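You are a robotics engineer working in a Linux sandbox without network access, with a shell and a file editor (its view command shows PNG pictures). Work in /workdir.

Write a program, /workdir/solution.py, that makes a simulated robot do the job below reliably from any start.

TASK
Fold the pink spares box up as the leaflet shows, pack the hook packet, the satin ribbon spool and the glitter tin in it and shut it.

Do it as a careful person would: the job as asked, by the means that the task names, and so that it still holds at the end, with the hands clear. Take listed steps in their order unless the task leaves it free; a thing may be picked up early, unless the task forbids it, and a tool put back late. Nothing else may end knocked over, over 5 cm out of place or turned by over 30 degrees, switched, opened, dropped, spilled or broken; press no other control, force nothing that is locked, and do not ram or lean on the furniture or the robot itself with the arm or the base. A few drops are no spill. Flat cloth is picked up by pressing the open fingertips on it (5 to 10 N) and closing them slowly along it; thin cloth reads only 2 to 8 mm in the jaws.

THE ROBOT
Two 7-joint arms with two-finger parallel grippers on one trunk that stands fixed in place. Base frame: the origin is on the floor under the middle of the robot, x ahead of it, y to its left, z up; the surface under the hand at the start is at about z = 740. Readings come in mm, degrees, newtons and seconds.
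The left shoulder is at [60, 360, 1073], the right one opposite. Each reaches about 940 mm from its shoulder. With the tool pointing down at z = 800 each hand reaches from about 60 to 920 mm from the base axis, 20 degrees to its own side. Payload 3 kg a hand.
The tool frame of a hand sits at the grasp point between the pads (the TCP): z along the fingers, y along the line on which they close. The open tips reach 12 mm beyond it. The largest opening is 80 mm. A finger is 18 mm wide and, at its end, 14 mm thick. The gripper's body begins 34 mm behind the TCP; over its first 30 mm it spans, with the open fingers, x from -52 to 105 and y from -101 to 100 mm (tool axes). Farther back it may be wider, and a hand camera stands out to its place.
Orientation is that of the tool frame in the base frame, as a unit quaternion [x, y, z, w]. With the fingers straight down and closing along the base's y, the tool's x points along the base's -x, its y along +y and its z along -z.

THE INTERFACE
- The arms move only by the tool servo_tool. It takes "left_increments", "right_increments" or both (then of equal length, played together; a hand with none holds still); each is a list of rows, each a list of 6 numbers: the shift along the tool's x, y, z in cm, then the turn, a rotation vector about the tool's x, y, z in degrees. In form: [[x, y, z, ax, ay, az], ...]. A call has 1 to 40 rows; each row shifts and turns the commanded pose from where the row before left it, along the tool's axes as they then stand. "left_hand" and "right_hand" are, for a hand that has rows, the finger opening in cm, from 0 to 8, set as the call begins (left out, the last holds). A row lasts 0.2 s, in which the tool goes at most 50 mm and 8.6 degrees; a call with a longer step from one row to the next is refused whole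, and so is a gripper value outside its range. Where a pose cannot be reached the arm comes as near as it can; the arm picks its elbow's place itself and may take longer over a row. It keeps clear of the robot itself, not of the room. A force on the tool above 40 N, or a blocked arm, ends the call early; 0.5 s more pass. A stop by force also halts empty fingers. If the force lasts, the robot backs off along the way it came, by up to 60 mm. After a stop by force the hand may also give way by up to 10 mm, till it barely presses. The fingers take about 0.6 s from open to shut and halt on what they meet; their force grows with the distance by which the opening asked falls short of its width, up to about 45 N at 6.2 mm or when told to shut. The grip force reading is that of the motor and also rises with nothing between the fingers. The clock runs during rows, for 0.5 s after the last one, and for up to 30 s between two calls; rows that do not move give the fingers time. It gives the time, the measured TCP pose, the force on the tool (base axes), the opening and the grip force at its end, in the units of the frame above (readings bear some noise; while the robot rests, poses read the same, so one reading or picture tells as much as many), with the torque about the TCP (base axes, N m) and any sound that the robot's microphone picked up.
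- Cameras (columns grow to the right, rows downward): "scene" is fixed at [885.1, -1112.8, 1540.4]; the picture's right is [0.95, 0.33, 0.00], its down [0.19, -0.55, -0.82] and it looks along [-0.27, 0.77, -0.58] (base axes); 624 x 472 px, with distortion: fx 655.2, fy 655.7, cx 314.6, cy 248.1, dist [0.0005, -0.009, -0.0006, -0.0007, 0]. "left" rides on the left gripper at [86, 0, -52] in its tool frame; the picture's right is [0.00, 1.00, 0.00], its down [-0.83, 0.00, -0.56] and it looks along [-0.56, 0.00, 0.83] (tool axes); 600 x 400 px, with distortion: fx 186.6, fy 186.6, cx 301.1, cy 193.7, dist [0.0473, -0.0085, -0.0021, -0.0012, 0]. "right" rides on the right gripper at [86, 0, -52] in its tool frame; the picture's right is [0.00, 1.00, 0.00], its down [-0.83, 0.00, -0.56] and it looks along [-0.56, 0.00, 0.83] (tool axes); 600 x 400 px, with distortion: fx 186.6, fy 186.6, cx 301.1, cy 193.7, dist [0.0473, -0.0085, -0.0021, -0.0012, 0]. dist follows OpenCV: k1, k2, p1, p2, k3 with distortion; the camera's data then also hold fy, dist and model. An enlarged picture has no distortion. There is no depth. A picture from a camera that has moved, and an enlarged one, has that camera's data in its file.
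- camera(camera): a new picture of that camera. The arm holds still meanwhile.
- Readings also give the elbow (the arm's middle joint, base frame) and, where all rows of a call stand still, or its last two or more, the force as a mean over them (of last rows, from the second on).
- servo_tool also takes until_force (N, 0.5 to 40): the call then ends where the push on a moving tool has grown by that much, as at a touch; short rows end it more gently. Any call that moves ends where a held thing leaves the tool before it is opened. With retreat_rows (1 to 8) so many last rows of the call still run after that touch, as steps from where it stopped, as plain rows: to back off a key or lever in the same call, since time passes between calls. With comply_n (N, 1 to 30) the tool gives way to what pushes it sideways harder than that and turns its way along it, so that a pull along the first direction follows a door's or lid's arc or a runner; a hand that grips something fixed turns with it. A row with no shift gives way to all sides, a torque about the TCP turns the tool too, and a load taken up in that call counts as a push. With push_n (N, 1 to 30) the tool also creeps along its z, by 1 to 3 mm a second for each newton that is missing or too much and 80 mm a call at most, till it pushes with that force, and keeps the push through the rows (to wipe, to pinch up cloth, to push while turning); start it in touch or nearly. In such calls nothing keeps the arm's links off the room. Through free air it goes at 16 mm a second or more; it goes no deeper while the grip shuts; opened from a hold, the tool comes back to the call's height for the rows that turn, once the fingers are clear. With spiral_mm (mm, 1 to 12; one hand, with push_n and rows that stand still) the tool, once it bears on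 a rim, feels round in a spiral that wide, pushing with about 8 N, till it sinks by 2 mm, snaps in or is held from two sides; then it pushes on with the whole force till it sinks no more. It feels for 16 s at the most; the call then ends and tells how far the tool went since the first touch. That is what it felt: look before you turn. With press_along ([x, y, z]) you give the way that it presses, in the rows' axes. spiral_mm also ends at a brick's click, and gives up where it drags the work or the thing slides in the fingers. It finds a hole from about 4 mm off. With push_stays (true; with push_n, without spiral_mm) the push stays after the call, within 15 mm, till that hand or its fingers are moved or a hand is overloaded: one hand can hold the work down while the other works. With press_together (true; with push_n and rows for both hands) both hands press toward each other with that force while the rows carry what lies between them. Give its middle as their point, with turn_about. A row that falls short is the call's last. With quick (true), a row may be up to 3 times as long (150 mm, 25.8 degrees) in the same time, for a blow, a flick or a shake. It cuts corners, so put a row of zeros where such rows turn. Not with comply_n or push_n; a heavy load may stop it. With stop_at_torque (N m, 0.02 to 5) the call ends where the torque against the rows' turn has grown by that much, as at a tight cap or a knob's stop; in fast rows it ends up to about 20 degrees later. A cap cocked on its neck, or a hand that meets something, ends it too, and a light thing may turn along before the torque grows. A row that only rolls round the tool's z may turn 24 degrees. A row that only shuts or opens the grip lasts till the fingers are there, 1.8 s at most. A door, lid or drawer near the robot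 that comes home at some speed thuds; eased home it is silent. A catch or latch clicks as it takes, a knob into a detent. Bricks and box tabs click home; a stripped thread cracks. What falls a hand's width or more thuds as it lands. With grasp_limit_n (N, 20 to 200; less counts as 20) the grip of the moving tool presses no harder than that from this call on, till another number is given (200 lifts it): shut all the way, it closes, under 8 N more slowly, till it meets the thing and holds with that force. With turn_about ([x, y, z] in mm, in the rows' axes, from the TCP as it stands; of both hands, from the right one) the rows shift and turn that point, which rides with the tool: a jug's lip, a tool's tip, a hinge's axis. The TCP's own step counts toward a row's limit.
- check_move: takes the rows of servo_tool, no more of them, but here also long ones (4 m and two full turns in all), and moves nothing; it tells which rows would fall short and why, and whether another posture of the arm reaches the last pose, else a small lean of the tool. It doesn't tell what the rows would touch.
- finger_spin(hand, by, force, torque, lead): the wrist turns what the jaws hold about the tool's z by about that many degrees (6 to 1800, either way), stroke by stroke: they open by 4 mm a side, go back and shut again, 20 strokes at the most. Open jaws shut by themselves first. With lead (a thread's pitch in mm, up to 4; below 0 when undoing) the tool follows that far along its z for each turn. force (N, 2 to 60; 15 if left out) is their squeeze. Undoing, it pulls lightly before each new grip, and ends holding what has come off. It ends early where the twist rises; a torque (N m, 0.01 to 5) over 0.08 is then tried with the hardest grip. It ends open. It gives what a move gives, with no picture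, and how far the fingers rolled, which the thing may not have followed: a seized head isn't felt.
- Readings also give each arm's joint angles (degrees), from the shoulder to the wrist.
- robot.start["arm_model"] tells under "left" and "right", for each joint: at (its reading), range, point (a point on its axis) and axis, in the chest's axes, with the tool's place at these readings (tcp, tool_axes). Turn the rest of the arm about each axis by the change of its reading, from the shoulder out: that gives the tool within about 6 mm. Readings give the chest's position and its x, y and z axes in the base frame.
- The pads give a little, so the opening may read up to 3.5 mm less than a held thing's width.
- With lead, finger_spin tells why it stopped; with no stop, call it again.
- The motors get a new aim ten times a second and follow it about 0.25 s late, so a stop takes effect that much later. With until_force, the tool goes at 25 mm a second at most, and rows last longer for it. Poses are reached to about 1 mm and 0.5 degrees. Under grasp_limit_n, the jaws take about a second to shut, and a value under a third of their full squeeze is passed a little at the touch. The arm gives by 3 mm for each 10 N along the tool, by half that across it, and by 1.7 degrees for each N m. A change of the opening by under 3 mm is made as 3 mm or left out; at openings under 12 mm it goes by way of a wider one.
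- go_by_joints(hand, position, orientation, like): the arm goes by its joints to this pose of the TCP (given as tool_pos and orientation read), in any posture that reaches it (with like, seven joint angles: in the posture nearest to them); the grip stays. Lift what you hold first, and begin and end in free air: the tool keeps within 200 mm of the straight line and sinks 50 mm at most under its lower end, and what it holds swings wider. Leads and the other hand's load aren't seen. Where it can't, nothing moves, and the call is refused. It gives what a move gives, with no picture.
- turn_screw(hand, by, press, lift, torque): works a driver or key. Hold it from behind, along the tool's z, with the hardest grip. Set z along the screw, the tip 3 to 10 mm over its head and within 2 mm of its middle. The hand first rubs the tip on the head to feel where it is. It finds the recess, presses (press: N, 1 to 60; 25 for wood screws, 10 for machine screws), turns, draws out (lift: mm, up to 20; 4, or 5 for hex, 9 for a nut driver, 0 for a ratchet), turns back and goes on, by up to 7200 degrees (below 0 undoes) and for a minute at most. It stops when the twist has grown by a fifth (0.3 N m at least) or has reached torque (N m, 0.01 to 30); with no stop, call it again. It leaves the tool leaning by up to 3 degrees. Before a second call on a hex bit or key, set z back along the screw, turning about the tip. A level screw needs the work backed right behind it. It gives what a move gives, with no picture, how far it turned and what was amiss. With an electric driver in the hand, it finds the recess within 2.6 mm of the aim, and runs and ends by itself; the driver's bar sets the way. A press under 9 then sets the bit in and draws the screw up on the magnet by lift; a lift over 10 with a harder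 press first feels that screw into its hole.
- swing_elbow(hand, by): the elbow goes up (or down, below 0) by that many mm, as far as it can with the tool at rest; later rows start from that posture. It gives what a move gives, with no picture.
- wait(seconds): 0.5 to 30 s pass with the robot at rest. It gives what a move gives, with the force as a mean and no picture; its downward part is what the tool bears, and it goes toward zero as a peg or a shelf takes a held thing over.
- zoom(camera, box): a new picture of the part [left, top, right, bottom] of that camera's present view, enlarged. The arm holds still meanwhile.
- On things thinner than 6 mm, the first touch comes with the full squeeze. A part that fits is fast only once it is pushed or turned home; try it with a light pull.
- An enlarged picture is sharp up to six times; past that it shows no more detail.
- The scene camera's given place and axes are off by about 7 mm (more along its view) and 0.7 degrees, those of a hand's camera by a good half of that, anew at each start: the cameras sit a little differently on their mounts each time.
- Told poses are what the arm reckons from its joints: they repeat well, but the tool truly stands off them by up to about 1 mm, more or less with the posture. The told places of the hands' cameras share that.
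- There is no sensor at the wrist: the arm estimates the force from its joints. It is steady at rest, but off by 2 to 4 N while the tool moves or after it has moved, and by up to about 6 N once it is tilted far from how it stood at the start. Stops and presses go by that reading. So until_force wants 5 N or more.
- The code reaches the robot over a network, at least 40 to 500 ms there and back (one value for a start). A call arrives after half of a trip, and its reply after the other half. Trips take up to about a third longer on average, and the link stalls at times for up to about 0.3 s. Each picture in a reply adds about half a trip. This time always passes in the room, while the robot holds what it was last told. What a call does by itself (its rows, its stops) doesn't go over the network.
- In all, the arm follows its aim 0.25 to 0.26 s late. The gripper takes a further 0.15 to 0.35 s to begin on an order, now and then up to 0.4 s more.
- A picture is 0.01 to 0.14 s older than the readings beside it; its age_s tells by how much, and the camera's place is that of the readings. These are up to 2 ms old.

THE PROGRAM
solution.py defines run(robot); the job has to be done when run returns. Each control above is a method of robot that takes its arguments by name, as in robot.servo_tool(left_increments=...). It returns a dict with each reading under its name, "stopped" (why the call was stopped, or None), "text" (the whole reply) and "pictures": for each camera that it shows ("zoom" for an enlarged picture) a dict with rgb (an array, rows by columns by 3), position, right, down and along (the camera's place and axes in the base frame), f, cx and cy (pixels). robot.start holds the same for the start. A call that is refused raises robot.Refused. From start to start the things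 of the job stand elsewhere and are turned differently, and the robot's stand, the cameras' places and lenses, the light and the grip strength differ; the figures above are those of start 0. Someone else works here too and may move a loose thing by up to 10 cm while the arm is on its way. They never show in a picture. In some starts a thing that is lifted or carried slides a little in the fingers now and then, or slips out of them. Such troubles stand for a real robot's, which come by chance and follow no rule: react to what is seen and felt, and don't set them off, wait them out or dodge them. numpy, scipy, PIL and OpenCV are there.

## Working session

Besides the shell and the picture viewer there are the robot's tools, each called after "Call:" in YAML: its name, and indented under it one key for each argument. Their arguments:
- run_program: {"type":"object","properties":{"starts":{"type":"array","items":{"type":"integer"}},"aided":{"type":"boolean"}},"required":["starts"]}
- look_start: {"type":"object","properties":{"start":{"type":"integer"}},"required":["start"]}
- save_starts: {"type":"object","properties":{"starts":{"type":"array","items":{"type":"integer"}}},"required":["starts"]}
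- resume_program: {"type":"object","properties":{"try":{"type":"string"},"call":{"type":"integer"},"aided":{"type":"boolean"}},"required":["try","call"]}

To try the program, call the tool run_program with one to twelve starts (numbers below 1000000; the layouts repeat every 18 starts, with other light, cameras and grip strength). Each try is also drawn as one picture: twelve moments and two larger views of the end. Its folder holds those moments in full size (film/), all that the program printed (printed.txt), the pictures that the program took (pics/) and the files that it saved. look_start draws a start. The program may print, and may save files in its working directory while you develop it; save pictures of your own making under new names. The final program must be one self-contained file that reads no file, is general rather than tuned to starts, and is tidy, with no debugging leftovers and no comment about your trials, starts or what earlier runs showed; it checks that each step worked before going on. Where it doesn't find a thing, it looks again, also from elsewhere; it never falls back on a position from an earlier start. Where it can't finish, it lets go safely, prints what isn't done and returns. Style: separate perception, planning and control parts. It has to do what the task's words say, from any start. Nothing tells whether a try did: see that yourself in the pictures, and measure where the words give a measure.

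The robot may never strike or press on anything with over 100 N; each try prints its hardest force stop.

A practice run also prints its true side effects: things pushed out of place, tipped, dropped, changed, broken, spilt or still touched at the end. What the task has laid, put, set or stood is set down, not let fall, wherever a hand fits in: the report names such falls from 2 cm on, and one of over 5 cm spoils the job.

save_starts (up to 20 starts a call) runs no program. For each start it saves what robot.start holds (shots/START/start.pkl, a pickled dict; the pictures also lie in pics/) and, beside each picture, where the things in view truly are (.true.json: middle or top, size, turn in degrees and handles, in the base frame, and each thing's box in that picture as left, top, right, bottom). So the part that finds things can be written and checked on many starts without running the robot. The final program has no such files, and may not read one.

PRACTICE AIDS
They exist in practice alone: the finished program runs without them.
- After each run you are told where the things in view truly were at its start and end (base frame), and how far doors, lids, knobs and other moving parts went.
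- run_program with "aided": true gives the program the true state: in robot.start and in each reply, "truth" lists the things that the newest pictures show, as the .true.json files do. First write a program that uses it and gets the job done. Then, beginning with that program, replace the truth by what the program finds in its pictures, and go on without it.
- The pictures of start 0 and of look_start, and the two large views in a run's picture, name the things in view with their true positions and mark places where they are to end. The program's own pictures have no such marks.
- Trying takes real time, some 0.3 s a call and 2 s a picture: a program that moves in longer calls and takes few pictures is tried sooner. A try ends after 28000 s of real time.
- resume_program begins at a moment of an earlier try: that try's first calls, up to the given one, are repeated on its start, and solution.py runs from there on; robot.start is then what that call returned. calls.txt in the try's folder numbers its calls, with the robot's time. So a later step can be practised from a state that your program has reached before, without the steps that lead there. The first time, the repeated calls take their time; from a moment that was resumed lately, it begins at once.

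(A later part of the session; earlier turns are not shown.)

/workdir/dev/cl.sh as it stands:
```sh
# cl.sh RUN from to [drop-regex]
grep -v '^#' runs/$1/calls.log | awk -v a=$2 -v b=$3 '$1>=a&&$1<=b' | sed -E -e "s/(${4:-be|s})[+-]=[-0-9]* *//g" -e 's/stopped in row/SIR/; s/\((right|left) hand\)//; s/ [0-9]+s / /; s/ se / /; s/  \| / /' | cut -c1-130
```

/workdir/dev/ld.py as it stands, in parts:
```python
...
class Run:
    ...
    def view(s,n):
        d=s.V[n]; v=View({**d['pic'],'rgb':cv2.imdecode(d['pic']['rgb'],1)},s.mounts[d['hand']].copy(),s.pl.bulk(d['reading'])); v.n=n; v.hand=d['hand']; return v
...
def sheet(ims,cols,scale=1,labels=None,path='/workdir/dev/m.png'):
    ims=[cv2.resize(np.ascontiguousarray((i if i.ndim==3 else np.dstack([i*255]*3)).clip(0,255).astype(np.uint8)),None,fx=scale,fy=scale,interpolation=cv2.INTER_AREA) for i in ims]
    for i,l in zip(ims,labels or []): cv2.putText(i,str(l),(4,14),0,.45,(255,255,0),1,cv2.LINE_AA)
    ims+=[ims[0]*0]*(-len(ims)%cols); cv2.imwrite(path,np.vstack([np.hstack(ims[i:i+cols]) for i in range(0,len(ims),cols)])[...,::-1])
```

View /workdir/dev/m.png

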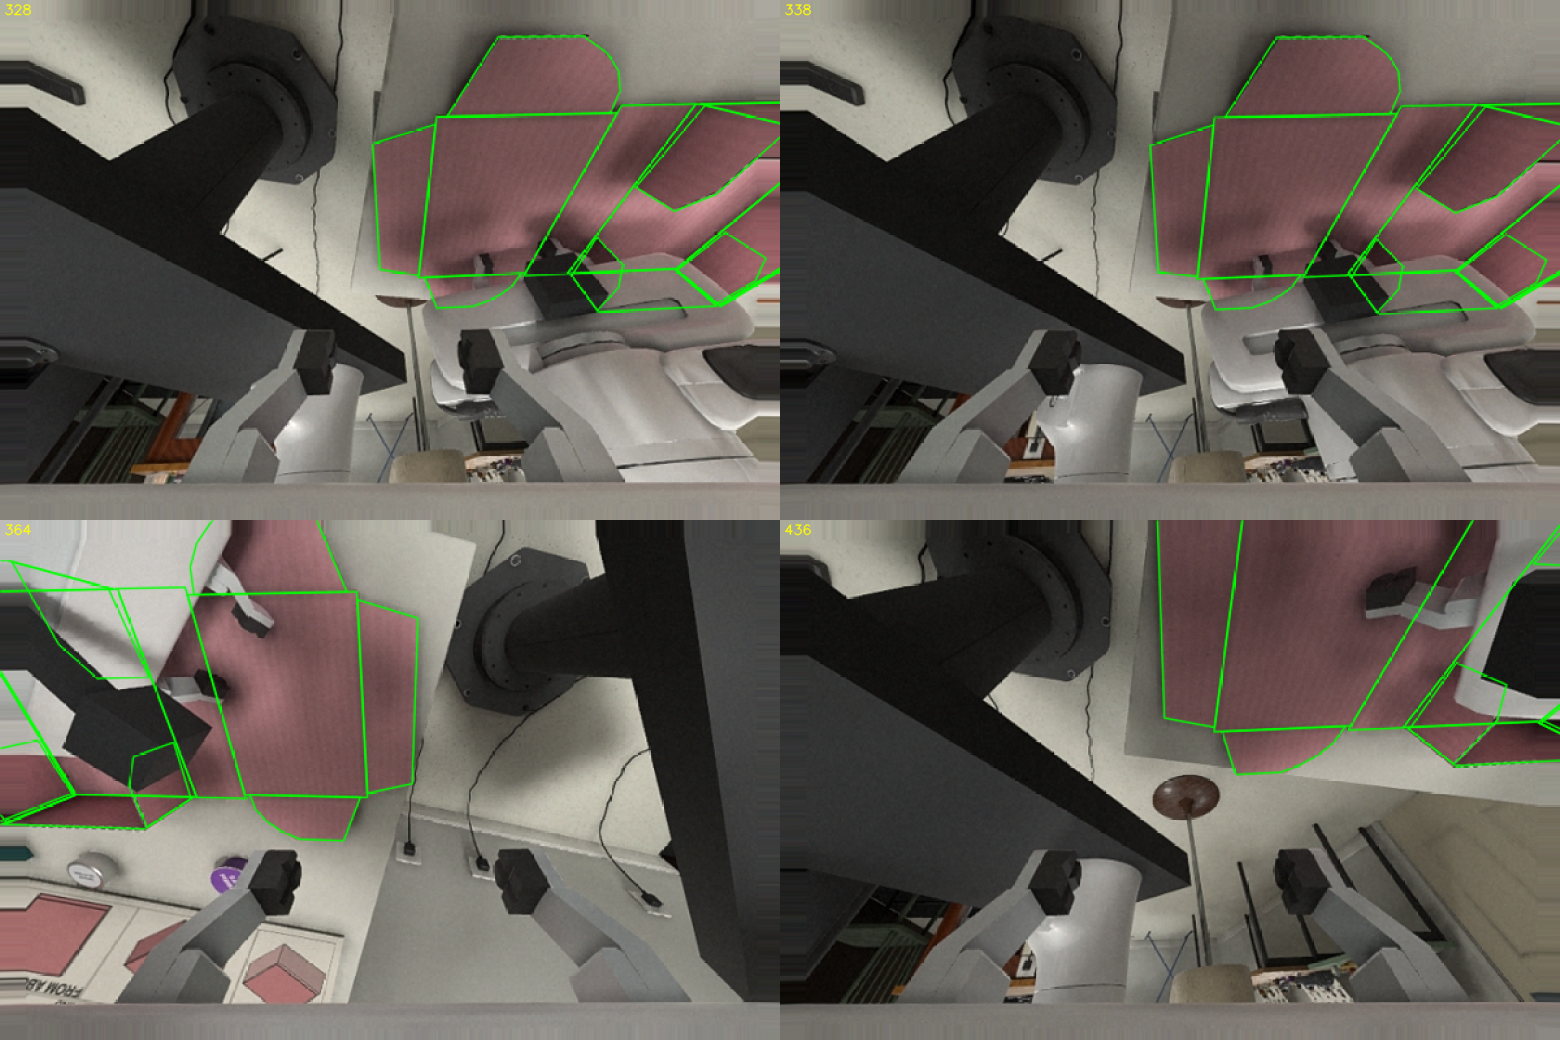

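```bash
cd /workdir; for s in 22 30 32 33 23; do echo == $s; n=$(grep -n "click" runs/067_start$s/log.txt | head -1 | sed 's/.*#\([0-9]*\) .*/\1/'); sh dev/cl.sh 067_start$s $((n-8)) $((n+1)) 'top|inner' | cut -c1-130 | sed 's/be+.*inner/inner/'; done
```

```text
== 22
205 r 2 [-26 -60 52] F [1 -4 2] w30 H24 [528 -214 30] inner=117 s+=86 s-=86 top=6
206 r 2 [-26 -60 45] F [-1 -1 2] w24 H23 [529 -215 30] inner=133 s+=87 s-=87 top=7
207 r 2 [-26 -61 40] F [-0 3 8] w20 H25 [529 -215 30] inner=132 s+=88 s-=88 top=22
208 r 2 [-25 -62 32] F [-2 0 8] w15 H25 [529 -215 30] inner=126 s+=88 s-=88 top=42
209 r 4 [-25 -64 30] F [1 -4 5] w10 H25 [529 -215 30] inner=122 s+=89 s-=89 top=54
210 r 2 [-25 -65 28] F [-1 -5 12] w10 H25 [529 -215 30] inner=121 s+=89 s-=89 top=57
211 r 2 [-25 -65 23] F [-2 -6 15] w10 H25 [529 -215 30] inner=120 s+=89 s-=89 top=58
212 r 2 [-25 -65 22] F [-6 -7 28] w10 H24 [529 -215 30] inner=113 s+=89 s-=89 top=67
213 r 8 [-25 -65 20] F [-6 -5 29] w10 H24 heard:click, click | [529 -215 30] inner=101 s+=89 s-=89 
214 r 1 [-25 -63 20] F [-3 -3 18] w34 H24 [529 -215 30] inner=101 s+=89 s-=89 top=80
== 30
214 r 2 [-49 -61 46] F [2 2 1] w22 H23 SIR 2 : the held thing left the tool; the commanded pose is now the measured one | [572 -26
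215 r 2 [-49 -61 46] F [1 4 3] w25 H23 [572 -263 77] inner=134 s+=89 s-=89 top=7
216 r 2 [-48 -62 40] F [-0 9 9] w19 H23 [573 -263 77] inner=136 s+=90 s-=90 top=19
217 r 2 [-48 -62 31] F [1 6 8] w15 H25 [573 -263 77] inner=128 s+=90 s-=90 top=39
218 r 4 [-48 -64 30] F [3 0 3] w11 H25 [573 -263 77] inner=125 s+=90 s-=90 top=49
219 r 2 [-48 -65 29] F [1 2 13] w10 H25 [573 -263 77] inner=123 s+=90 s-=90 top=55
220 r 2 [-48 -65 23] F [-1 3 13] w10 H25 [573 -263 77] inner=121 s+=90 s-=90 top=58
221 r 2 [-48 -65 22] F [-2 6 26] w10 H24 [573 -263 77] inner=116 s+=90 s-=90 top=64
222 r 8 [-48 -65 20] F [-1 6 27] w10 H24 heard:click, click | [573 -263 77] inner=100 s+=90 s-=90 t
223 r 1 [-48 -65 20] F [-0 5 19] w34 H24 [573 -263 77] inner=99 s+=90 s-=90 top=80
== 32
244 l 2 [-48 -61 45] F [-1 5 3] w25 H24 [479 -197 -146] inner=134 s+=88 s-=88 top=8
245 l 2 [-48 -61 41] F [2 8 6] w20 H22 [478 -196 -146] inner=132 s+=88 s-=88 top=21
246 l 2 [-48 -61 34] F [1 1 12] w15 H24 [478 -196 -146] inner=127 s+=88 s-=88 top=40
247 l 4 [-48 -64 30] F [-1 -2 8] w10 H24 [478 -196 -146] inner=122 s+=89 s-=89 top=55
248 l 2 [-49 -64 26] F [0 -3 14] w10 H24 [478 -196 -146] inner=121 s+=89 s-=89 top=57
249 l 2 [-49 -64 23] F [-0 -11 19] w9 H24 [478 -196 -146] inner=120 s+=89 s-=89 top=60
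250 l 2 [-49 -64 22] F [1 -12 25] w9 H24 [479 -197 -146] inner=115 s+=89 s-=89 top=64
251 l 8 [-49 -64 21] F [1 -11 28] w10 H24 [479 -197 -146] inner=101 s+=89 s-=89 top=79
252 l 8 [-49 -64 21] F [1 -16 32] w10 H23 heard:click, click | [479 -197 -146] inner=100 s+=89 s-=8
253 l 1 [-49 -62 20] F [-0 -4 19] w34 H24 [479 -197 -146] inner=99 s+=89 s-=89 top=81
== 33
213 r 4 [-23 -63 30] F [2 -1 2] w10 H25 [590 -200 70] inner=123 s+=89 s-=89 top=55
214 r 2 [-23 -63 30] F [-0 1 14] w9 H25 [590 -200 70] inner=121 s+=89 s-=89 top=58
215 r 2 [-23 -63 26] F [-2 3 20] w9 H24 [590 -200 70] inner=120 s+=89 s-=89 top=60
216 r 2 [-23 -63 23] F [-2 3 23] w9 H24 [590 -200 70] inner=119 s+=89 s-=89 top=60
217 r 8 [-23 -63 22] F [-3 5 29] w9 H24 [590 -200 70] inner=117 s+=89 s-=89 top=62
218 r 8 [-23 -64 22] F [-5 7 33] w10 H23 [590 -200 70] inner=109 s+=90 s-=90 top=71
219 r 8 [-23 -64 21] F [-3 8 33] w10 H23 [590 -200 70] inner=106 s+=90 s-=90 top=74
220 r 8 [-22 -63 21] F [-3 8 33] w10 H23 [590 -200 70] inner=103 s+=90 s-=90 top=77
221 r 8 [-22 -64 21] F [-3 9 33] w10 H23 heard:click, click | [590 -200 70] inner=101 s+=90 s-=90 t
222 r 1 [-22 -63 21] F [1 5 21] w34 H24 [590 -200 70] inner=98 s+=90 s-=90 top=81
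== 23
238 r 8 [-22 -65 23] F [-6 4 30] w10 H23 [525 190 78] inner=118 s+=88 s-=88 top=62
239 r 8 [-22 -65 23] F [-6 5 32] w10 H26 [525 190 78] inner=117 s+=88 s-=88 top=63
240 r 8 [-22 -65 22] F [-7 5 34] w10 H25 [525 190 78] inner=116 s+=88 s-=88 top=64
241 r 8 [-22 -65 22] F [-7 5 34] w10 H25 [525 190 78] inner=114 s+=88 s-=88 top=66
242 r 8 [-22 -65 22] F [-6 5 34] w10 H25 [526 190 78] inner=112 s+=88 s-=88 top=68
243 r 8 [-22 -65 22] F [-2 3 32] w10 H26 [526 190 78] inner=110 s+=88 s-=88 top=70
244 r 8 [-22 -65 22] F [-4 3 34] w10 H26 [526 190 78] inner=109 s+=88 s-=88 top=71
245 r 8 [-22 -65 22] F [-4 4 33] w10 H26 [526 190 78] inner=108 s+=88 s-=88 top=72
246 r 1 [-21 -63 20] F [-4 7 24] w34 H23 heard:click, click | [526 190 78] inner=96 s+=89 s-=89 top
247 r 4 [-27 -63 125] F [2 1 1] w34 H25 [526 190 78] inner=96 s+=89 s-=89 top=83
```

```bash
cd /workdir; grep -n "ROLL" runs/067_start29/log.txt; sh dev/cl.sh 067_start29 190 225 'top|inner' | cut -c1-190 | sed 's/be+.*inner/inner/'; for s in 22 23 29 30 32 33 34; do echo == $s; grep -v "see\|  ok" runs/067_start$s/log.txt | grep -v "s [A-Z][A-Z]* [A-Z]" | cut -c1-120; done
```

```text
32:#190 397s ROLL THE INNER WALL IN
38:#221 443s ROLL THE INNER WALL IN
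191 r 8 [-57 -92 165] F [-0 -1 -0] w30 H23 [631 -137 38] inner=80 s+=88
192 go r 0 [-57 -91 164] F [-0 -0 -3] w30 H24 [631 -137 38] inner=80 s+=88 s-=88
193 r 4 [-24 -102 131] F [0 1 -1] w30 H26 [631 -137 38] inner=80 s+=88
195 r 4 [-24 -102 41] F [0 -0 0] w80 H25 [631 -137 38] inner=80 s+=88 s-=88
196 r 14 [-24 -47 84] F [-1 -5 -2] w80 H24 [631 -137 38] inner=80 s+=86 s-=86
197 r 1 [-24 -53 80] F [1 -2 -2] w66 H25 [631 -137 38] inner=80 s+=86 s-=86
198 r 1 [-23 -57 77] F [1 -2 -1] w56 H24 [631 -137 38] inner=80 s+=86 s-=86
199 r 1 [-23 -61 73] F [-1 -1 -1] w47 H24 [631 -137 38] inner=80 s+=86 s-=86
200 r 1 [-24 -65 70] F [-1 -2 -1] w36 H24 [631 -137 38] inner=80 s+=86 s-=86
201 r 5 [-23 -58 58] F [-0 -2 2] w36 H23 [631 -137 38] inner=102 s+=86 s-=86 top=4
202 wa r 0 [-23 -58 58] F [-0 -2 2] w36 H24 [631 -137 38] inner=102 s+=86 s-=86 top=4
203 r 2 [-23 -59 52] F [1 -1 3] w30 H24 [631 -137 38] inner=118 s+=86 s-=86 top=5
204 r 2 [-23 -59 46] F [-1 1 5] w24 H23 [631 -137 38] inner=132 s+=87 s-=87 top=8
205 r 2 [-23 -60 42] F [-2 5 13] w18 H24 [631 -137 38] inner=131 s+=88 s-=88 top=24
206 r 2 [-22 -61 33] F [1 2 -0] w15 H24 SIR 2 : the held thing left the tool; the commanded pose is now the measured one | [631 -1
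207 r 3 [-23 -61 34] F [2 0 -1] w14 H25 SIR 2 : the held thing left the tool; the commanded pose is now the measured one | [631 -1
208 r 1 [-23 -61 34] F [1 1 1] w30 H25 [631 -137 38] inner=119 s+=88 s-=88 top=36
209 r 4 [-23 -66 133] F [1 0 -1] w30 H24 [631 -137 38] inner=80 s+=88 s-=88 top=23
212 r 9 [-217 -36 330] F [1 0 -2] w30 H23 [631 -137 38] inner=80 s+=88 s-=88
213 go r 0 [-217 -35 330] F [0 -1 0] w30 H23 [631 -137 38] inner=80 s+=88 s-=88
214 r 3 [-254 -16 346] F [1 -0 -1] w30 H22 [631 -137 38] inner=80 s+=88 s-=88
215 l 6 [49 105 129] F [-1 -0 -1] w80 H2 [630 -136 38] inner=80 s+=88 s-=88
216 l 3 [66 68 154] F [-1 2 0] w80 H1 [630 -136 38] inner=80 s+=88 s-=88 top=23
217 go l 0 [65 69 154] F [1 -1 2] w80 H1 [630 -136 38] inner=80 s+=88 s-=88 top=23
218 l 4 [70 20 209] F [-0 2 3] w80 H1 [630 -136 38] inner=80 s+=88 s-=88 top=23
220 r 7 [-70 20 209] F [-1 -2 -0] w30 H2 [630 -136 38] inner=80 s+=88 s-=88 top=23
222 r 7 [-254 -17 346] F [2 -1 -2] w30 H2 [630 -136 38] inner=80 s+=88 s-=88 top=23
223 go l 0 [71 19 210] F [-0 0 -0] w80 H1 [630 -136 38] inner=80 s+=88 s-=88 top=23
224 l 17 [52 104 141] F [1 -1 0] w80 H2 [630 -136 38] inner=80 s+=88 s-=88
== 22
#14 7s room 8 off 1.0 [535 -218 30] h[2 1] s[3 0] g[-1 1] 3
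#41 66s room 16 off 0.7 [534 -218 30] h[-1 1] s[0 3] g[-1 1] 3
#65 130s ! r stopped in row 2 (right hand): F at 40 N 
#123 243s ! r stopped in row 2 (right hand): F at 40 N 
#160 322s ! l stopped in row 3 (left hand): F at 40 N 
#213 410s ! r heard:click, click
#243 466s   spot sati False
#275 531s   spot sati True [650 -83] [647 -82 749]
#275 531s   thing moved sati [650 -83] [647 -82 749]
#346 659s ! r stopped in row 2 (right hand): F at 40 N 
#433 834s PICK hook packet
#437 843s   spot hook True [748 -219] [748 -220 749]
#441 850s    ('right', (0, 0)) cost 1 58.6
#450 861s   in box hook [-12 32] [-13 32 12]
#450 861s PICK satin ribbon spool
#457 875s   spot sati True [644 -82] [647 -82 749]
#461 882s    ('left', (0, 0)) cost 1 48.9
#472 900s   in box sati [-14 -17] [-13 -17 12]
#472 900s PICK glitter tin
#478 913s   spot glit True [696 -106] [697 -106 749]
#482 920s    ('right', (0, 0)) cost 2 39.4
#489 928s   in box glit [49 2] [48 2 12]
#507 962s DONE back=88 be+=90 flap=88 front=90 fe+=90 fe-=90 inner=101 lid=92 s+=89 top=78 w+=90
#513 974s end real 1704
== 23
#14 11s room 8 off 4.6 [525 187 77] h[0 -5] s[-2 -2] g[-6 -4] 3
#47 89s room 16 off 0.8 [528 191 77] h[0 -2] s[1 1] g[0 -1] 3
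#127 278s ! r stopped in row 2 (right hand): F at 40 N 
#229 498s ! r stopped in row 2 (right hand): the held thing left the tool; the commanded pose is now the measured one
#246 532s ! r heard:click, click
#413 926s MOVE [0 0] 20 6s
#467 1058s PICK hook packet
#470 1067s   spot hook True [822 363] [822 362 749]
#474 1076s    ('left', (0, -11)) cost 3 58.5
#483 1090s   in box hook [-12 30] [-13 31 12]
#483 1090s PICK satin ribbon spool
#487 1098s   spot sati True [582 380] [581 377 749]
#491 1106s    ('left', (0, 0)) cost 1 48.4
#500 1119s   in box sati [-13 -18] [-15 -18 12]
#500 1119s PICK glitter tin
#503 1126s   spot glit True [690 328] [690 328 749]
#507 1134s    ('left', (0, 0)) cost 2 39.4
#514 1143s   in box glit [47 1] [47 0 12]
#535 1186s DONE back=88 be-=90 flap=88 front=90 fe+=90 fe-=90 inner=98 lid=92 s-=89 top=81 w-=90
#535 1186s   NO WAY left [42 -6] [-10 35 1 97 29 84 -148] [8 -30 0 146 0 64 -148] [35 39 17 90 -24 46 -35]
#539 1196s end real 1897
== 29
#14 8s room 8 off 1.4 [655 -162 38] h[1 -2] s[3 -1] g[-4 1] 3
#40 71s room 15 off 1.3 [656 -164 38] h[-2 -2] s[0 -1] g[-1 -2] 3
#64 138s ! r stopped in row 2 (right hand): F at 40 N 
#94 197s MOVE [0 40] 0 1s
#125 260s ! r stopped in row 2 (right hand): F at 40 N 
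#206 425s ! r stopped in row 2 (right hand): the held thing left the tool; the commanded pose is now the measured one
#207 426s ! r stopped in row 2 (right hand): the held thing left the tool; the commanded pose is now the measured one
#209 429s   FAILED r cost 4 hold [52 104] [10 -0 0]
#221 443s   REVIEW off 1.8 sup 0.90 front 53/51 top 26/23 inner 77/80 s+ 89/88 s- 89/88 fe+ 87/86 fe- 88/86
#249 504s ! r heard:click, click
#280 563s ! l stopped in row 2 (left hand): F at 40 N 
#470 935s PICK hook packet
#474 947s   spot hook True [829 -42] [830 -40 749]
#478 956s    ('right', (1, -21)) cost 3 36.9
#485 970s   in box hook [47 -0] [47 2 12]
#485 970s PICK satin ribbon spool
#488 981s   spot sati True [750 46] [747 46 749]
#492 988s    ('left', (0, 0)) cost 1 49.0
#500 998s   in box sati [-21 28] [-21 30 12]
#500 998s PICK glitter tin
#506 1011s   spot glit True [900 -95] [901 -94 749]
#510 1019s    ('right', (0, -35)) cost 7 39.4
#519 1031s   in box glit [-24 -22] [-23 -21 12]
#540 1069s DONE flap=87 front=90 fe+=90 fe-=90 inner=96 lid=92 s+=89 s-=89 top=84 w+=91 w-=90
#546 1081s end real 1848
== 30
#14 7s room 8 off 3.2 [580 -263 79] h[5 -1] s[6 0] g[4 0] 3
#43 69s room 16 off 0.6 [577 -264 78] h[2 -1] s[3 0] g[1 0] 3
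#127 247s ! r stopped in row 2 (right hand): F at 40 N 
#214 414s ! r stopped in row 2 (right hand): the held thing left the tool; the commanded pose is now the measured one
#222 425s ! r heard:click, click
#357 680s MOVE [-28 -28] 0 2s
#409 785s ! r stopped in row 2 (right hand): F at 40 N 
#440 847s PICK hook packet
#443 856s   spot hook True [820 -225] [820 -224 749]
#447 863s    ('right', (1, 0)) cost 2 37.0
#456 873s   in box hook [43 -0] [42 -0 12]
#456 873s PICK satin ribbon spool
#458 879s   spot sati True [584 -17] [582 -18 749]
#462 886s    ('right', (0, 0)) cost 1 48.4
#471 896s   in box sati [-23 30] [-22 28 12]
#471 896s PICK glitter tin
#475 902s   spot glit True [703 -89] [704 -90 749]
#479 908s    ('right', (0, 0)) cost 1 39.4
#488 920s   in box glit [-25 -24] [-25 -26 12]
#488 920s MOVE [60 60] 0 7s
#520 977s DONE back=88 flap=88 front=90 fe+=90 fe-=90 inner=104 lid=92 s-=89 top=75 w+=90 w-=90
#523 986s end real 1721
== 32
#14 10s room 8 off 3.3 [458 -175 214] h[-3 2] s[0 0] g[-5 0] 3
#44 86s room 16 off 1.1 [460 -176 214] h[0 -1] s[3 0] g[-2 0] 3
#108 234s   NO WAY left [50 6] [11 -30 2 146 1 64 -94] [88 38 -25 96 17 50 91] [24 34 3 119 -6 51 -3]
#115 246s   NO WAY left [49 7] [11 -30 2 146 1 64 -94] [67 29 -0 107 -3 44 -77] [23 34 3 119 -6 51 -3]
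#117 249s MOVE [0 40] 0 1s
#127 269s ! l stopped in row 5 (left hand): F at 40 N 
#128 271s ! l stopped in row 3 (left hand): F at 40 N 
#129 272s   FAILED l cost 0
#143 300s   REVIEW off 1.4 sup 0.91
#252 543s ! l heard:click, click
#417 878s MOVE [-28 -28] 0 1s
#478 1005s PICK hook packet
#482 1018s   spot hook True [780 -234] [780 -233 749]
#486 1027s    ('right', (1, 11)) cost 2 37.1
#495 1045s   in box hook [42 2] [40 2 12]
#495 1045s PICK satin ribbon spool
#500 1058s   spot sati True [637 -32] [636 -33 749]
#504 1066s    ('left', (0, 0)) cost 1 49.0
#515 1088s   in box sati [-21 27] [-22 29 12]
#515 1088s PICK glitter tin
#521 1101s   spot glit True [748 -151] [749 -150 749]
#525 1109s    ('right', (0, 0)) cost 1 39.3
#534 1121s   in box glit [-23 -26] [-25 -25 12]
#556 1162s DONE flap=87 front=90 fe+=90 fe-=90 inner=97 lid=93 s+=89 s-=89 top=82 w+=89 w-=90
#561 1171s end real 1891
== 33
#14 9s room 8 off 5.6 [586 -201 70] h[-5 1] s[-5 1] g[-7 -1] 3
#44 78s room 16 off 1.5 [593 -201 70] h[1 1] s[4 1] g[-1 -1] 3
#68 140s ! r stopped in row 2 (right hand): F at 40 N 
#124 258s ! r stopped in row 2 (right hand): F at 40 N 
#221 457s ! r heard:click, click
#364 740s MOVE [40 0] 0 1s
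#449 919s PICK hook packet
#452 929s   spot hook True [795 -109] [794 -109 749]
#456 938s    ('right', (0, 0)) cost 1 58.5
#464 948s   in box hook [-11 32] [-11 34 12]
#464 948s PICK satin ribbon spool
#471 963s   spot sati True [625 27] [623 26 749]
#475 970s    ('left', (0, 0)) cost 1 49.0
#485 984s   in box sati [-15 -21] [-14 -19 12]
#485 984s PICK glitter tin
#489 990s   spot glit True [697 -12] [697 -11 749]
#493 998s    ('left', (0, 0)) cost 2 39.2
#501 1011s   in box glit [47 1] [48 1 12]
#507 1025s ! r stopped in row 2 (right hand): the held thing left the tool; the commanded pose is now the measured one
#528 1062s DONE flap=88 front=90 fe+=90 fe-=90 inner=98 lid=92 s+=89 s-=89 top=81 w+=90 w-=90
#532 1072s end real 1807
== 34
#14 7s room 8 off 2.5 [642 -162 38] h[4 0] s[7 -3] g[-1 -1] 3
#43 69s room 16 off 1.7 [641 -161 38] h[1 0] s[1 0] g[-1 -1] 3
#147 301s ! l stopped in row 2 (left hand): F at 40 N 
#200 390s ! r heard:click, click
#404 782s PICK hook packet
#407 797s   spot hook True [918 -188] [920 -186 749]
#412 805s   spot hook True [860 -208] [862 -206 749]
#412 805s    None cost 2 None
#412 805s PICK hook packet
#415 813s   spot hook True [860 -207] [862 -206 749]
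#419 820s    ('right', (0, -11)) cost 2 58.8
#428 836s   in box hook [-11 29] [-9 31 12]
#428 836s PICK satin ribbon spool
#432 845s   spot sati True [777 -8] [776 -9 749]
#436 852s    ('right', (0, 11)) cost 1 49.0
#444 863s   in box sati [-13 -20] [-12 -20 12]
#444 863s PICK glitter tin
#447 868s   spot glit True [825 -76] [826 -74 749]
#451 874s    ('right', (0, 11)) cost 3 39.4
#460 884s   in box glit [48 0] [49 2 12]
#460 884s MOVE [28 28] 0 2s
#488 932s DONE flap=88 front=90 fe+=90 fe-=90 inner=101 lid=92 s+=89 s-=89 top=78 w+=90 w-=90
#494 943s end real 1693
```

```bash
cd /workdir; sed -n '/#9[0-9] /,/#160 /p' runs/067_start32/log.txt | head -40 | cut -c1-170; sh dev/cl.sh 067_start32 100 135 's+|s-' | cut -c1-150;  sh dev/cl.sh 067_start33 502 512 'lid' | cut -c1-150
```

```text
#90 195s   see lr moved 2 off 1.2 sup 0.64 s- 19/20
#90 195s FOLD THE SIDE- OVER
#97 216s   ok l cost 1 hold [52 0] [9 5 0]
#99 216s   see lr moved 1 off 1.0 sup 0.87 s- 89/88 fe- -29/-29 be- -29/-29
#99 216s FOLD THE SIDE+ OVER
#108 234s   NO WAY left [50 6] [11 -30 2 146 1 64 -94] [88 38 -25 96 17 50 91] [24 34 3 119 -6 51 -3]
#110 238s FOLD THE SIDE+ OVER
#115 246s   NO WAY left [49 7] [11 -30 2 146 1 64 -94] [67 29 -0 107 -3 44 -77] [23 34 3 119 -6 51 -3]
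#117 249s MOVE [0 40] 0 1s
#127 269s ! l stopped in row 5 (left hand): F at 40 N 
#128 271s ! l stopped in row 3 (left hand): F at 40 N 
#129 272s   FAILED l cost 0
#130 272s   see l moved 23 off 1.6 sup 0.79
#143 300s   REVIEW off 1.4 sup 0.91
#143 300s FOLD THE SIDE+ OVER
#157 339s   ok l cost 6 hold [-49 -0] [9 -0 4]
#159 339s   see lr moved 1 off 1.1 sup 0.95 s+ 88/88 fe+ -27/-26 be+ -29/-30
#159 339s TURN THE FRONT EAR+ IN
#181 396s   ok l cost 1 hold [0 154] [0 10 -3]
#183 396s   see lr moved 0 off 1.3 sup 0.91 fe+ 85/84
#183 396s TURN THE FRONT EAR- IN
#192 426s   ok l cost 2 hold [0 154] [0 10 -3]
#194 426s   see lr moved 2 off 1.8 sup 0.90 fe- 85/84
#194 426s FOLD THE INNER WALL OVER
#216 480s   ok l cost 1 hold [52 104] [10 -0 0]
#218 480s   see lr moved 6 off 0.5 sup 0.87 inner 75/78 top 4/1 front 1/0
#218 480s LIFT THE FRONT WALL
#228 502s   ok l cost 2 hold [52 104] [10 -0 0]
#230 502s   see lr moved 2 off 0.5 sup 0.75 front 22/20
#230 502s ROLL THE INNER WALL IN
#252 543s ! l heard:click, click
#254 546s   ok l cost 4 hold [52 104] [10 -0 0]
#256 546s   see lr moved 1 off 0.8 sup 0.77 front 90/90 top 82/80 inner 97/99
#256 546s TURN THE BACK EAR+ IN
#276 598s   ok r cost 1 hold [-25 -60] [-0 -9 -5]
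#278 598s   see lr moved 3 off 1.0 sup 0.95 be+ 87/86
#278 598s TURN THE BACK EAR- IN
#298 646s   ok l cost 8 hold [45 215] [7 7 0]
#300 646s   see lr moved 2 off 1.7 sup 0.91 be- 83/84
#300 646s PRISE UP THE WING+
100 l 3 [-146 -50 169] F [1 1 -1] w0 H27 [462 -175 -146] be-=-29 fe-=-29 
101 go l 0 [-147 -49 174] F [-0 3 0] w0 H28 [462 -175 -146] be-=-29 fe-=-29 
102 l 12 [-227 -389 346] F [0 3 -1] w0 H30 [462 -175 -146] be-=-29 fe-=-29 
103 r 6 [53 0 132] F [1 1 -0] w56 H3 [462 -176 -146] be-=-29 fe-=-29 
104 r 6 [-94 -0 133] F [2 0 1] w56 H3 [462 -176 -146] be-=-29 fe-=-29 
106 r 8 [-48 1 18] F [0 -1 4] w56 H2 [462 -176 -146] be-=-29 fe-=-29 
107 r 4 [-48 1 17] F [10 -1 28] w56 H2 [462 -176 -146] be-=-29 fe-=-29 
108 r 3 [-49 1 17] F [7 -0 29] w56 H2 [462 -175 -146] be-=-29 fe-=-29 
109 l 2 [-226 -387 347] F [1 2 1] w0 H29 [462 -175 -146] be-=-29 fe-=-29 
110 r 6 [-92 1 125] F [2 -0 1] w56 H2 [462 -176 -146] be-=-29 fe-=-29 
111 r 2 [-94 -1 133] F [1 2 1] w56 H2 [462 -176 -146] be-=-29 fe-=-29 
113 r 8 [-48 1 18] F [-1 1 2] w56 H2 [462 -176 -146] be-=-29 fe-=-29 
114 r 4 [-49 1 17] F [9 -0 28] w56 H2 [462 -175 -146] be-=-29 fe-=-29 
115 r 3 [-49 1 17] F [5 0 27] w56 H2 [462 -175 -146] be-=-29 fe-=-29 
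116 l 2 [-226 -388 346] F [2 2 -1] w0 H27 [462 -175 -146] be-=-29 fe-=-29 
117 r 6 [-91 1 125] F [1 2 1] w56 H2 [462 -175 -146] be-=-29 fe-=-29 
118 r 3 [-79 32 154] F [2 0 -1] w56 H2 [462 -175 -146] be-=-29 fe-=-29 
119 go r 0 [-79 32 154] F [2 2 -1] w56 H2 [462 -175 -146] be-=-29 fe-=-29 
120 r 11 [170 204 346] F [1 3 1] w56 H4 [462 -175 -146] be-=-29 
121 l 12 [-80 -49 206] F [0 2 -1] w0 H3 [462 -175 -146] be-=-29 fe-=-29 
122 go l 0 [-81 -50 206] F [-0 2 1] w0 H2 [462 -175 -146] be-=-29 fe-=-29 
123 l 4 [-0 -0 140] F [-0 2 2] w0 H2 [462 -175 -146] be-=-29 fe-=-29 
125 l 8 [-1 -1 16] F [-1 2 1] w80 H2 [462 -176 -146] be-=-29 fe-=-29 
126 l 3 [-1 -0 15] F [-1 -3 13] w80 H2 [462 -176 -146] be-=-29 fe-=-29 
127 l 5 [-0 17 16] F [1 1 0] w80 H1 SIR 5 : F at 40 N [470 -187 -146] be-=-29 fe-=-29 
128 l 3 [0 28 16] F [-2 1 3] w80 H2 SIR 3 : F at 40 N [476 -194 -146] be-=-29 fe-=-29 
129 l 5 [0 28 134] F [-1 4 -1] w80 H3 [476 -194 -146] be-=-29 fe-=-29 
131 r 2 [173 182 346] F [1 3 -0] w56 H4 [476 -194 -146] be-=-29 fe-=-29 
132 go r 0 [173 182 346] F [1 2 -1] w56 H4 [476 -194 -146] be-=-29 fe-=-29 
133 r 5 [282 255 347] F [2 0 0] w56 H4 [476 -194 -146] be-=-29 fe-=-29 
134 l 4 [11 8 141] F [1 3 -1] w80 H1 [476 -194 -146] be-=-29 fe-=-29 
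135 go l 0 [11 8 142] F [0 2 -0] w80 H0 [476 -194 -146] be-=-29 fe-=-29 
502 r 17 [-139 -128 162] F [0 0 -1] w70 H1 [598 -162 69] back=39 be+=85 be-=85 front=90 fe+=90 fe-=90 inner=97 s+=89 top=82 w+=91
504 r 8 [-83 -72 69] F [1 -0 -0] w30 H2 [598 -162 69] back=39 be+=85 be-=85 front=90 fe+=90 fe-=90 inner=97 s+=89 s-=89 top=82 w+=
505 r 4 [-84 -75 62] F [-2 0 17] w3 H2 [599 -159 71] back=38 be+=85 be-=85 front=90 fe+=90 fe-=90 inner=97 s+=89 s-=89 top=82 w+=9
506 r 3 [-85 -74 62] F [-2 -3 18] w3 H2 [598 -159 71] back=38 be+=85 be-=85 front=90 fe+=90 fe-=90 inner=97 s+=89 s-=89 top=82 w+=
507 r 4 [-91 -79 75] F [1 -1 -1] w0 H1 SIR 2 : the held thing left the tool; the commanded pose is now the measured one | [595 -15
508 r 4 [-116 -105 115] F [1 -1 -2] w0 H1 [595 -153 71] back=38 be+=85 be-=85 front=90 fe+=90 fe-=90 inner=98 s+=89 s-=89 top=82 w
509 r 3 [-152 -111 163] F [0 0 -2] w0 H2 [595 -153 71] back=38 be+=85 be-=85 front=90 fe+=90 fe-=90 inner=98 s+=89 s-=89 top=82 w+
511 r 2 [-153 -111 162] F [-1 -1 -1] w0 H2 [595 -153 71] back=38 be+=85 be-=85 front=90 fe+=90 fe-=90 inner=98 s+=89 s-=89 top=82 
```

```bash
cd /workdir/dev; export OMP_NUM_THREADS=1 OPENBLAS_NUM_THREADS=1; for f in ../runs/06[5-7]*/calls.log; do awk -v f=$f '/MOVE \[/{p=1;print f,$0} p&&/  ok|FAILED/{p=0; for(i=n-4;i<n;i++) print "   ",L[i]; } p&&!/^#/{L[n++]=substr($0,1,95)}' $f; done | grep -v "^    [0-9]* [0-9]*s go" | cut -c1-110 | awk '/MOVE/{keep=($3+0<330)} keep' | head -60; cat > q1.py <<'E'
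from ld import *
r=Run('067_start32'); ims=[];L=[]
for n in (124,130,137,143):
    if n not in r.V: print(n,sorted(r.V)); continue
    v=r.view(n); ims.append(v.rgb); L.append(n)
sheet(ims,2,1.2,L)
E
python3 q1.py
```

```text
../runs/065_start11/calls.log #90 183s MOVE [0 40] 0 1s
    100 203s se r 8 [-1 0 16] F [-1 -2 5] w80  | [653 -160 39] be-=-29 fe-=-29 s+=17 s-=88
    101 205s se r 3 [-0 0 15] F [-5 -0 15] w80  | [653 -160 39] be-=-29 fe-=-29 s+=17 s-=88
    102 206s se r 5 [1 38 16] F [-2 -5 14] w80  | [634 -137 39] be-=-29 fe-=-29 s+=17 s-=87
    103 208s se r 6 [-0 40 134] F [-1 0 -0] w80  | [633 -137 39] be-=-29 fe-=-29 s+=17 s-=87
../runs/067_start29/calls.log #94 197s MOVE [0 40] 0 1s
    104 217s se r 8 [1 -0 16] F [-0 -1 -0] w80 H3  | [654 -160 39] be-=-29 fe-=-29 s+=20 s-=88
    105 219s se r 3 [2 0 15] F [-5 -0 14] w80 H3  | [654 -160 39] be-=-29 fe-=-29 s+=20 s-=88
    106 220s se r 5 [4 37 15] F [2 -8 14] w80 H2  | [636 -137 39] be-=-29 fe-=-29 s+=20 s-=88
    107 222s se r 6 [1 41 131] F [1 -2 -3] w80 H2  | [634 -137 39] be-=-29 fe-=-29 s+=20 s-=88
../runs/067_start32/calls.log #117 249s MOVE [0 40] 0 1s
    126 268s se l 3 [-1 -0 15] F [-1 -3 13] w80 H2  | [462 -176 -146] be-=-29 fe-=-29 s+=20 s-=88
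    127 269s se l 5 [-0 17 16] F [1 1 0] w80 H1 stopped in row 5 (left hand): F at 40 N  | [470 -18
    128 271s se l 3 [0 28 16] F [-2 1 3] w80 H2 stopped in row 3 (left hand): F at 40 N  | [476 -19
    129 272s se l 5 [0 28 134] F [-1 4 -1] w80 H3  | [476 -194 -146] be-=-29 fe-=-29 s+=20 s-=88
```

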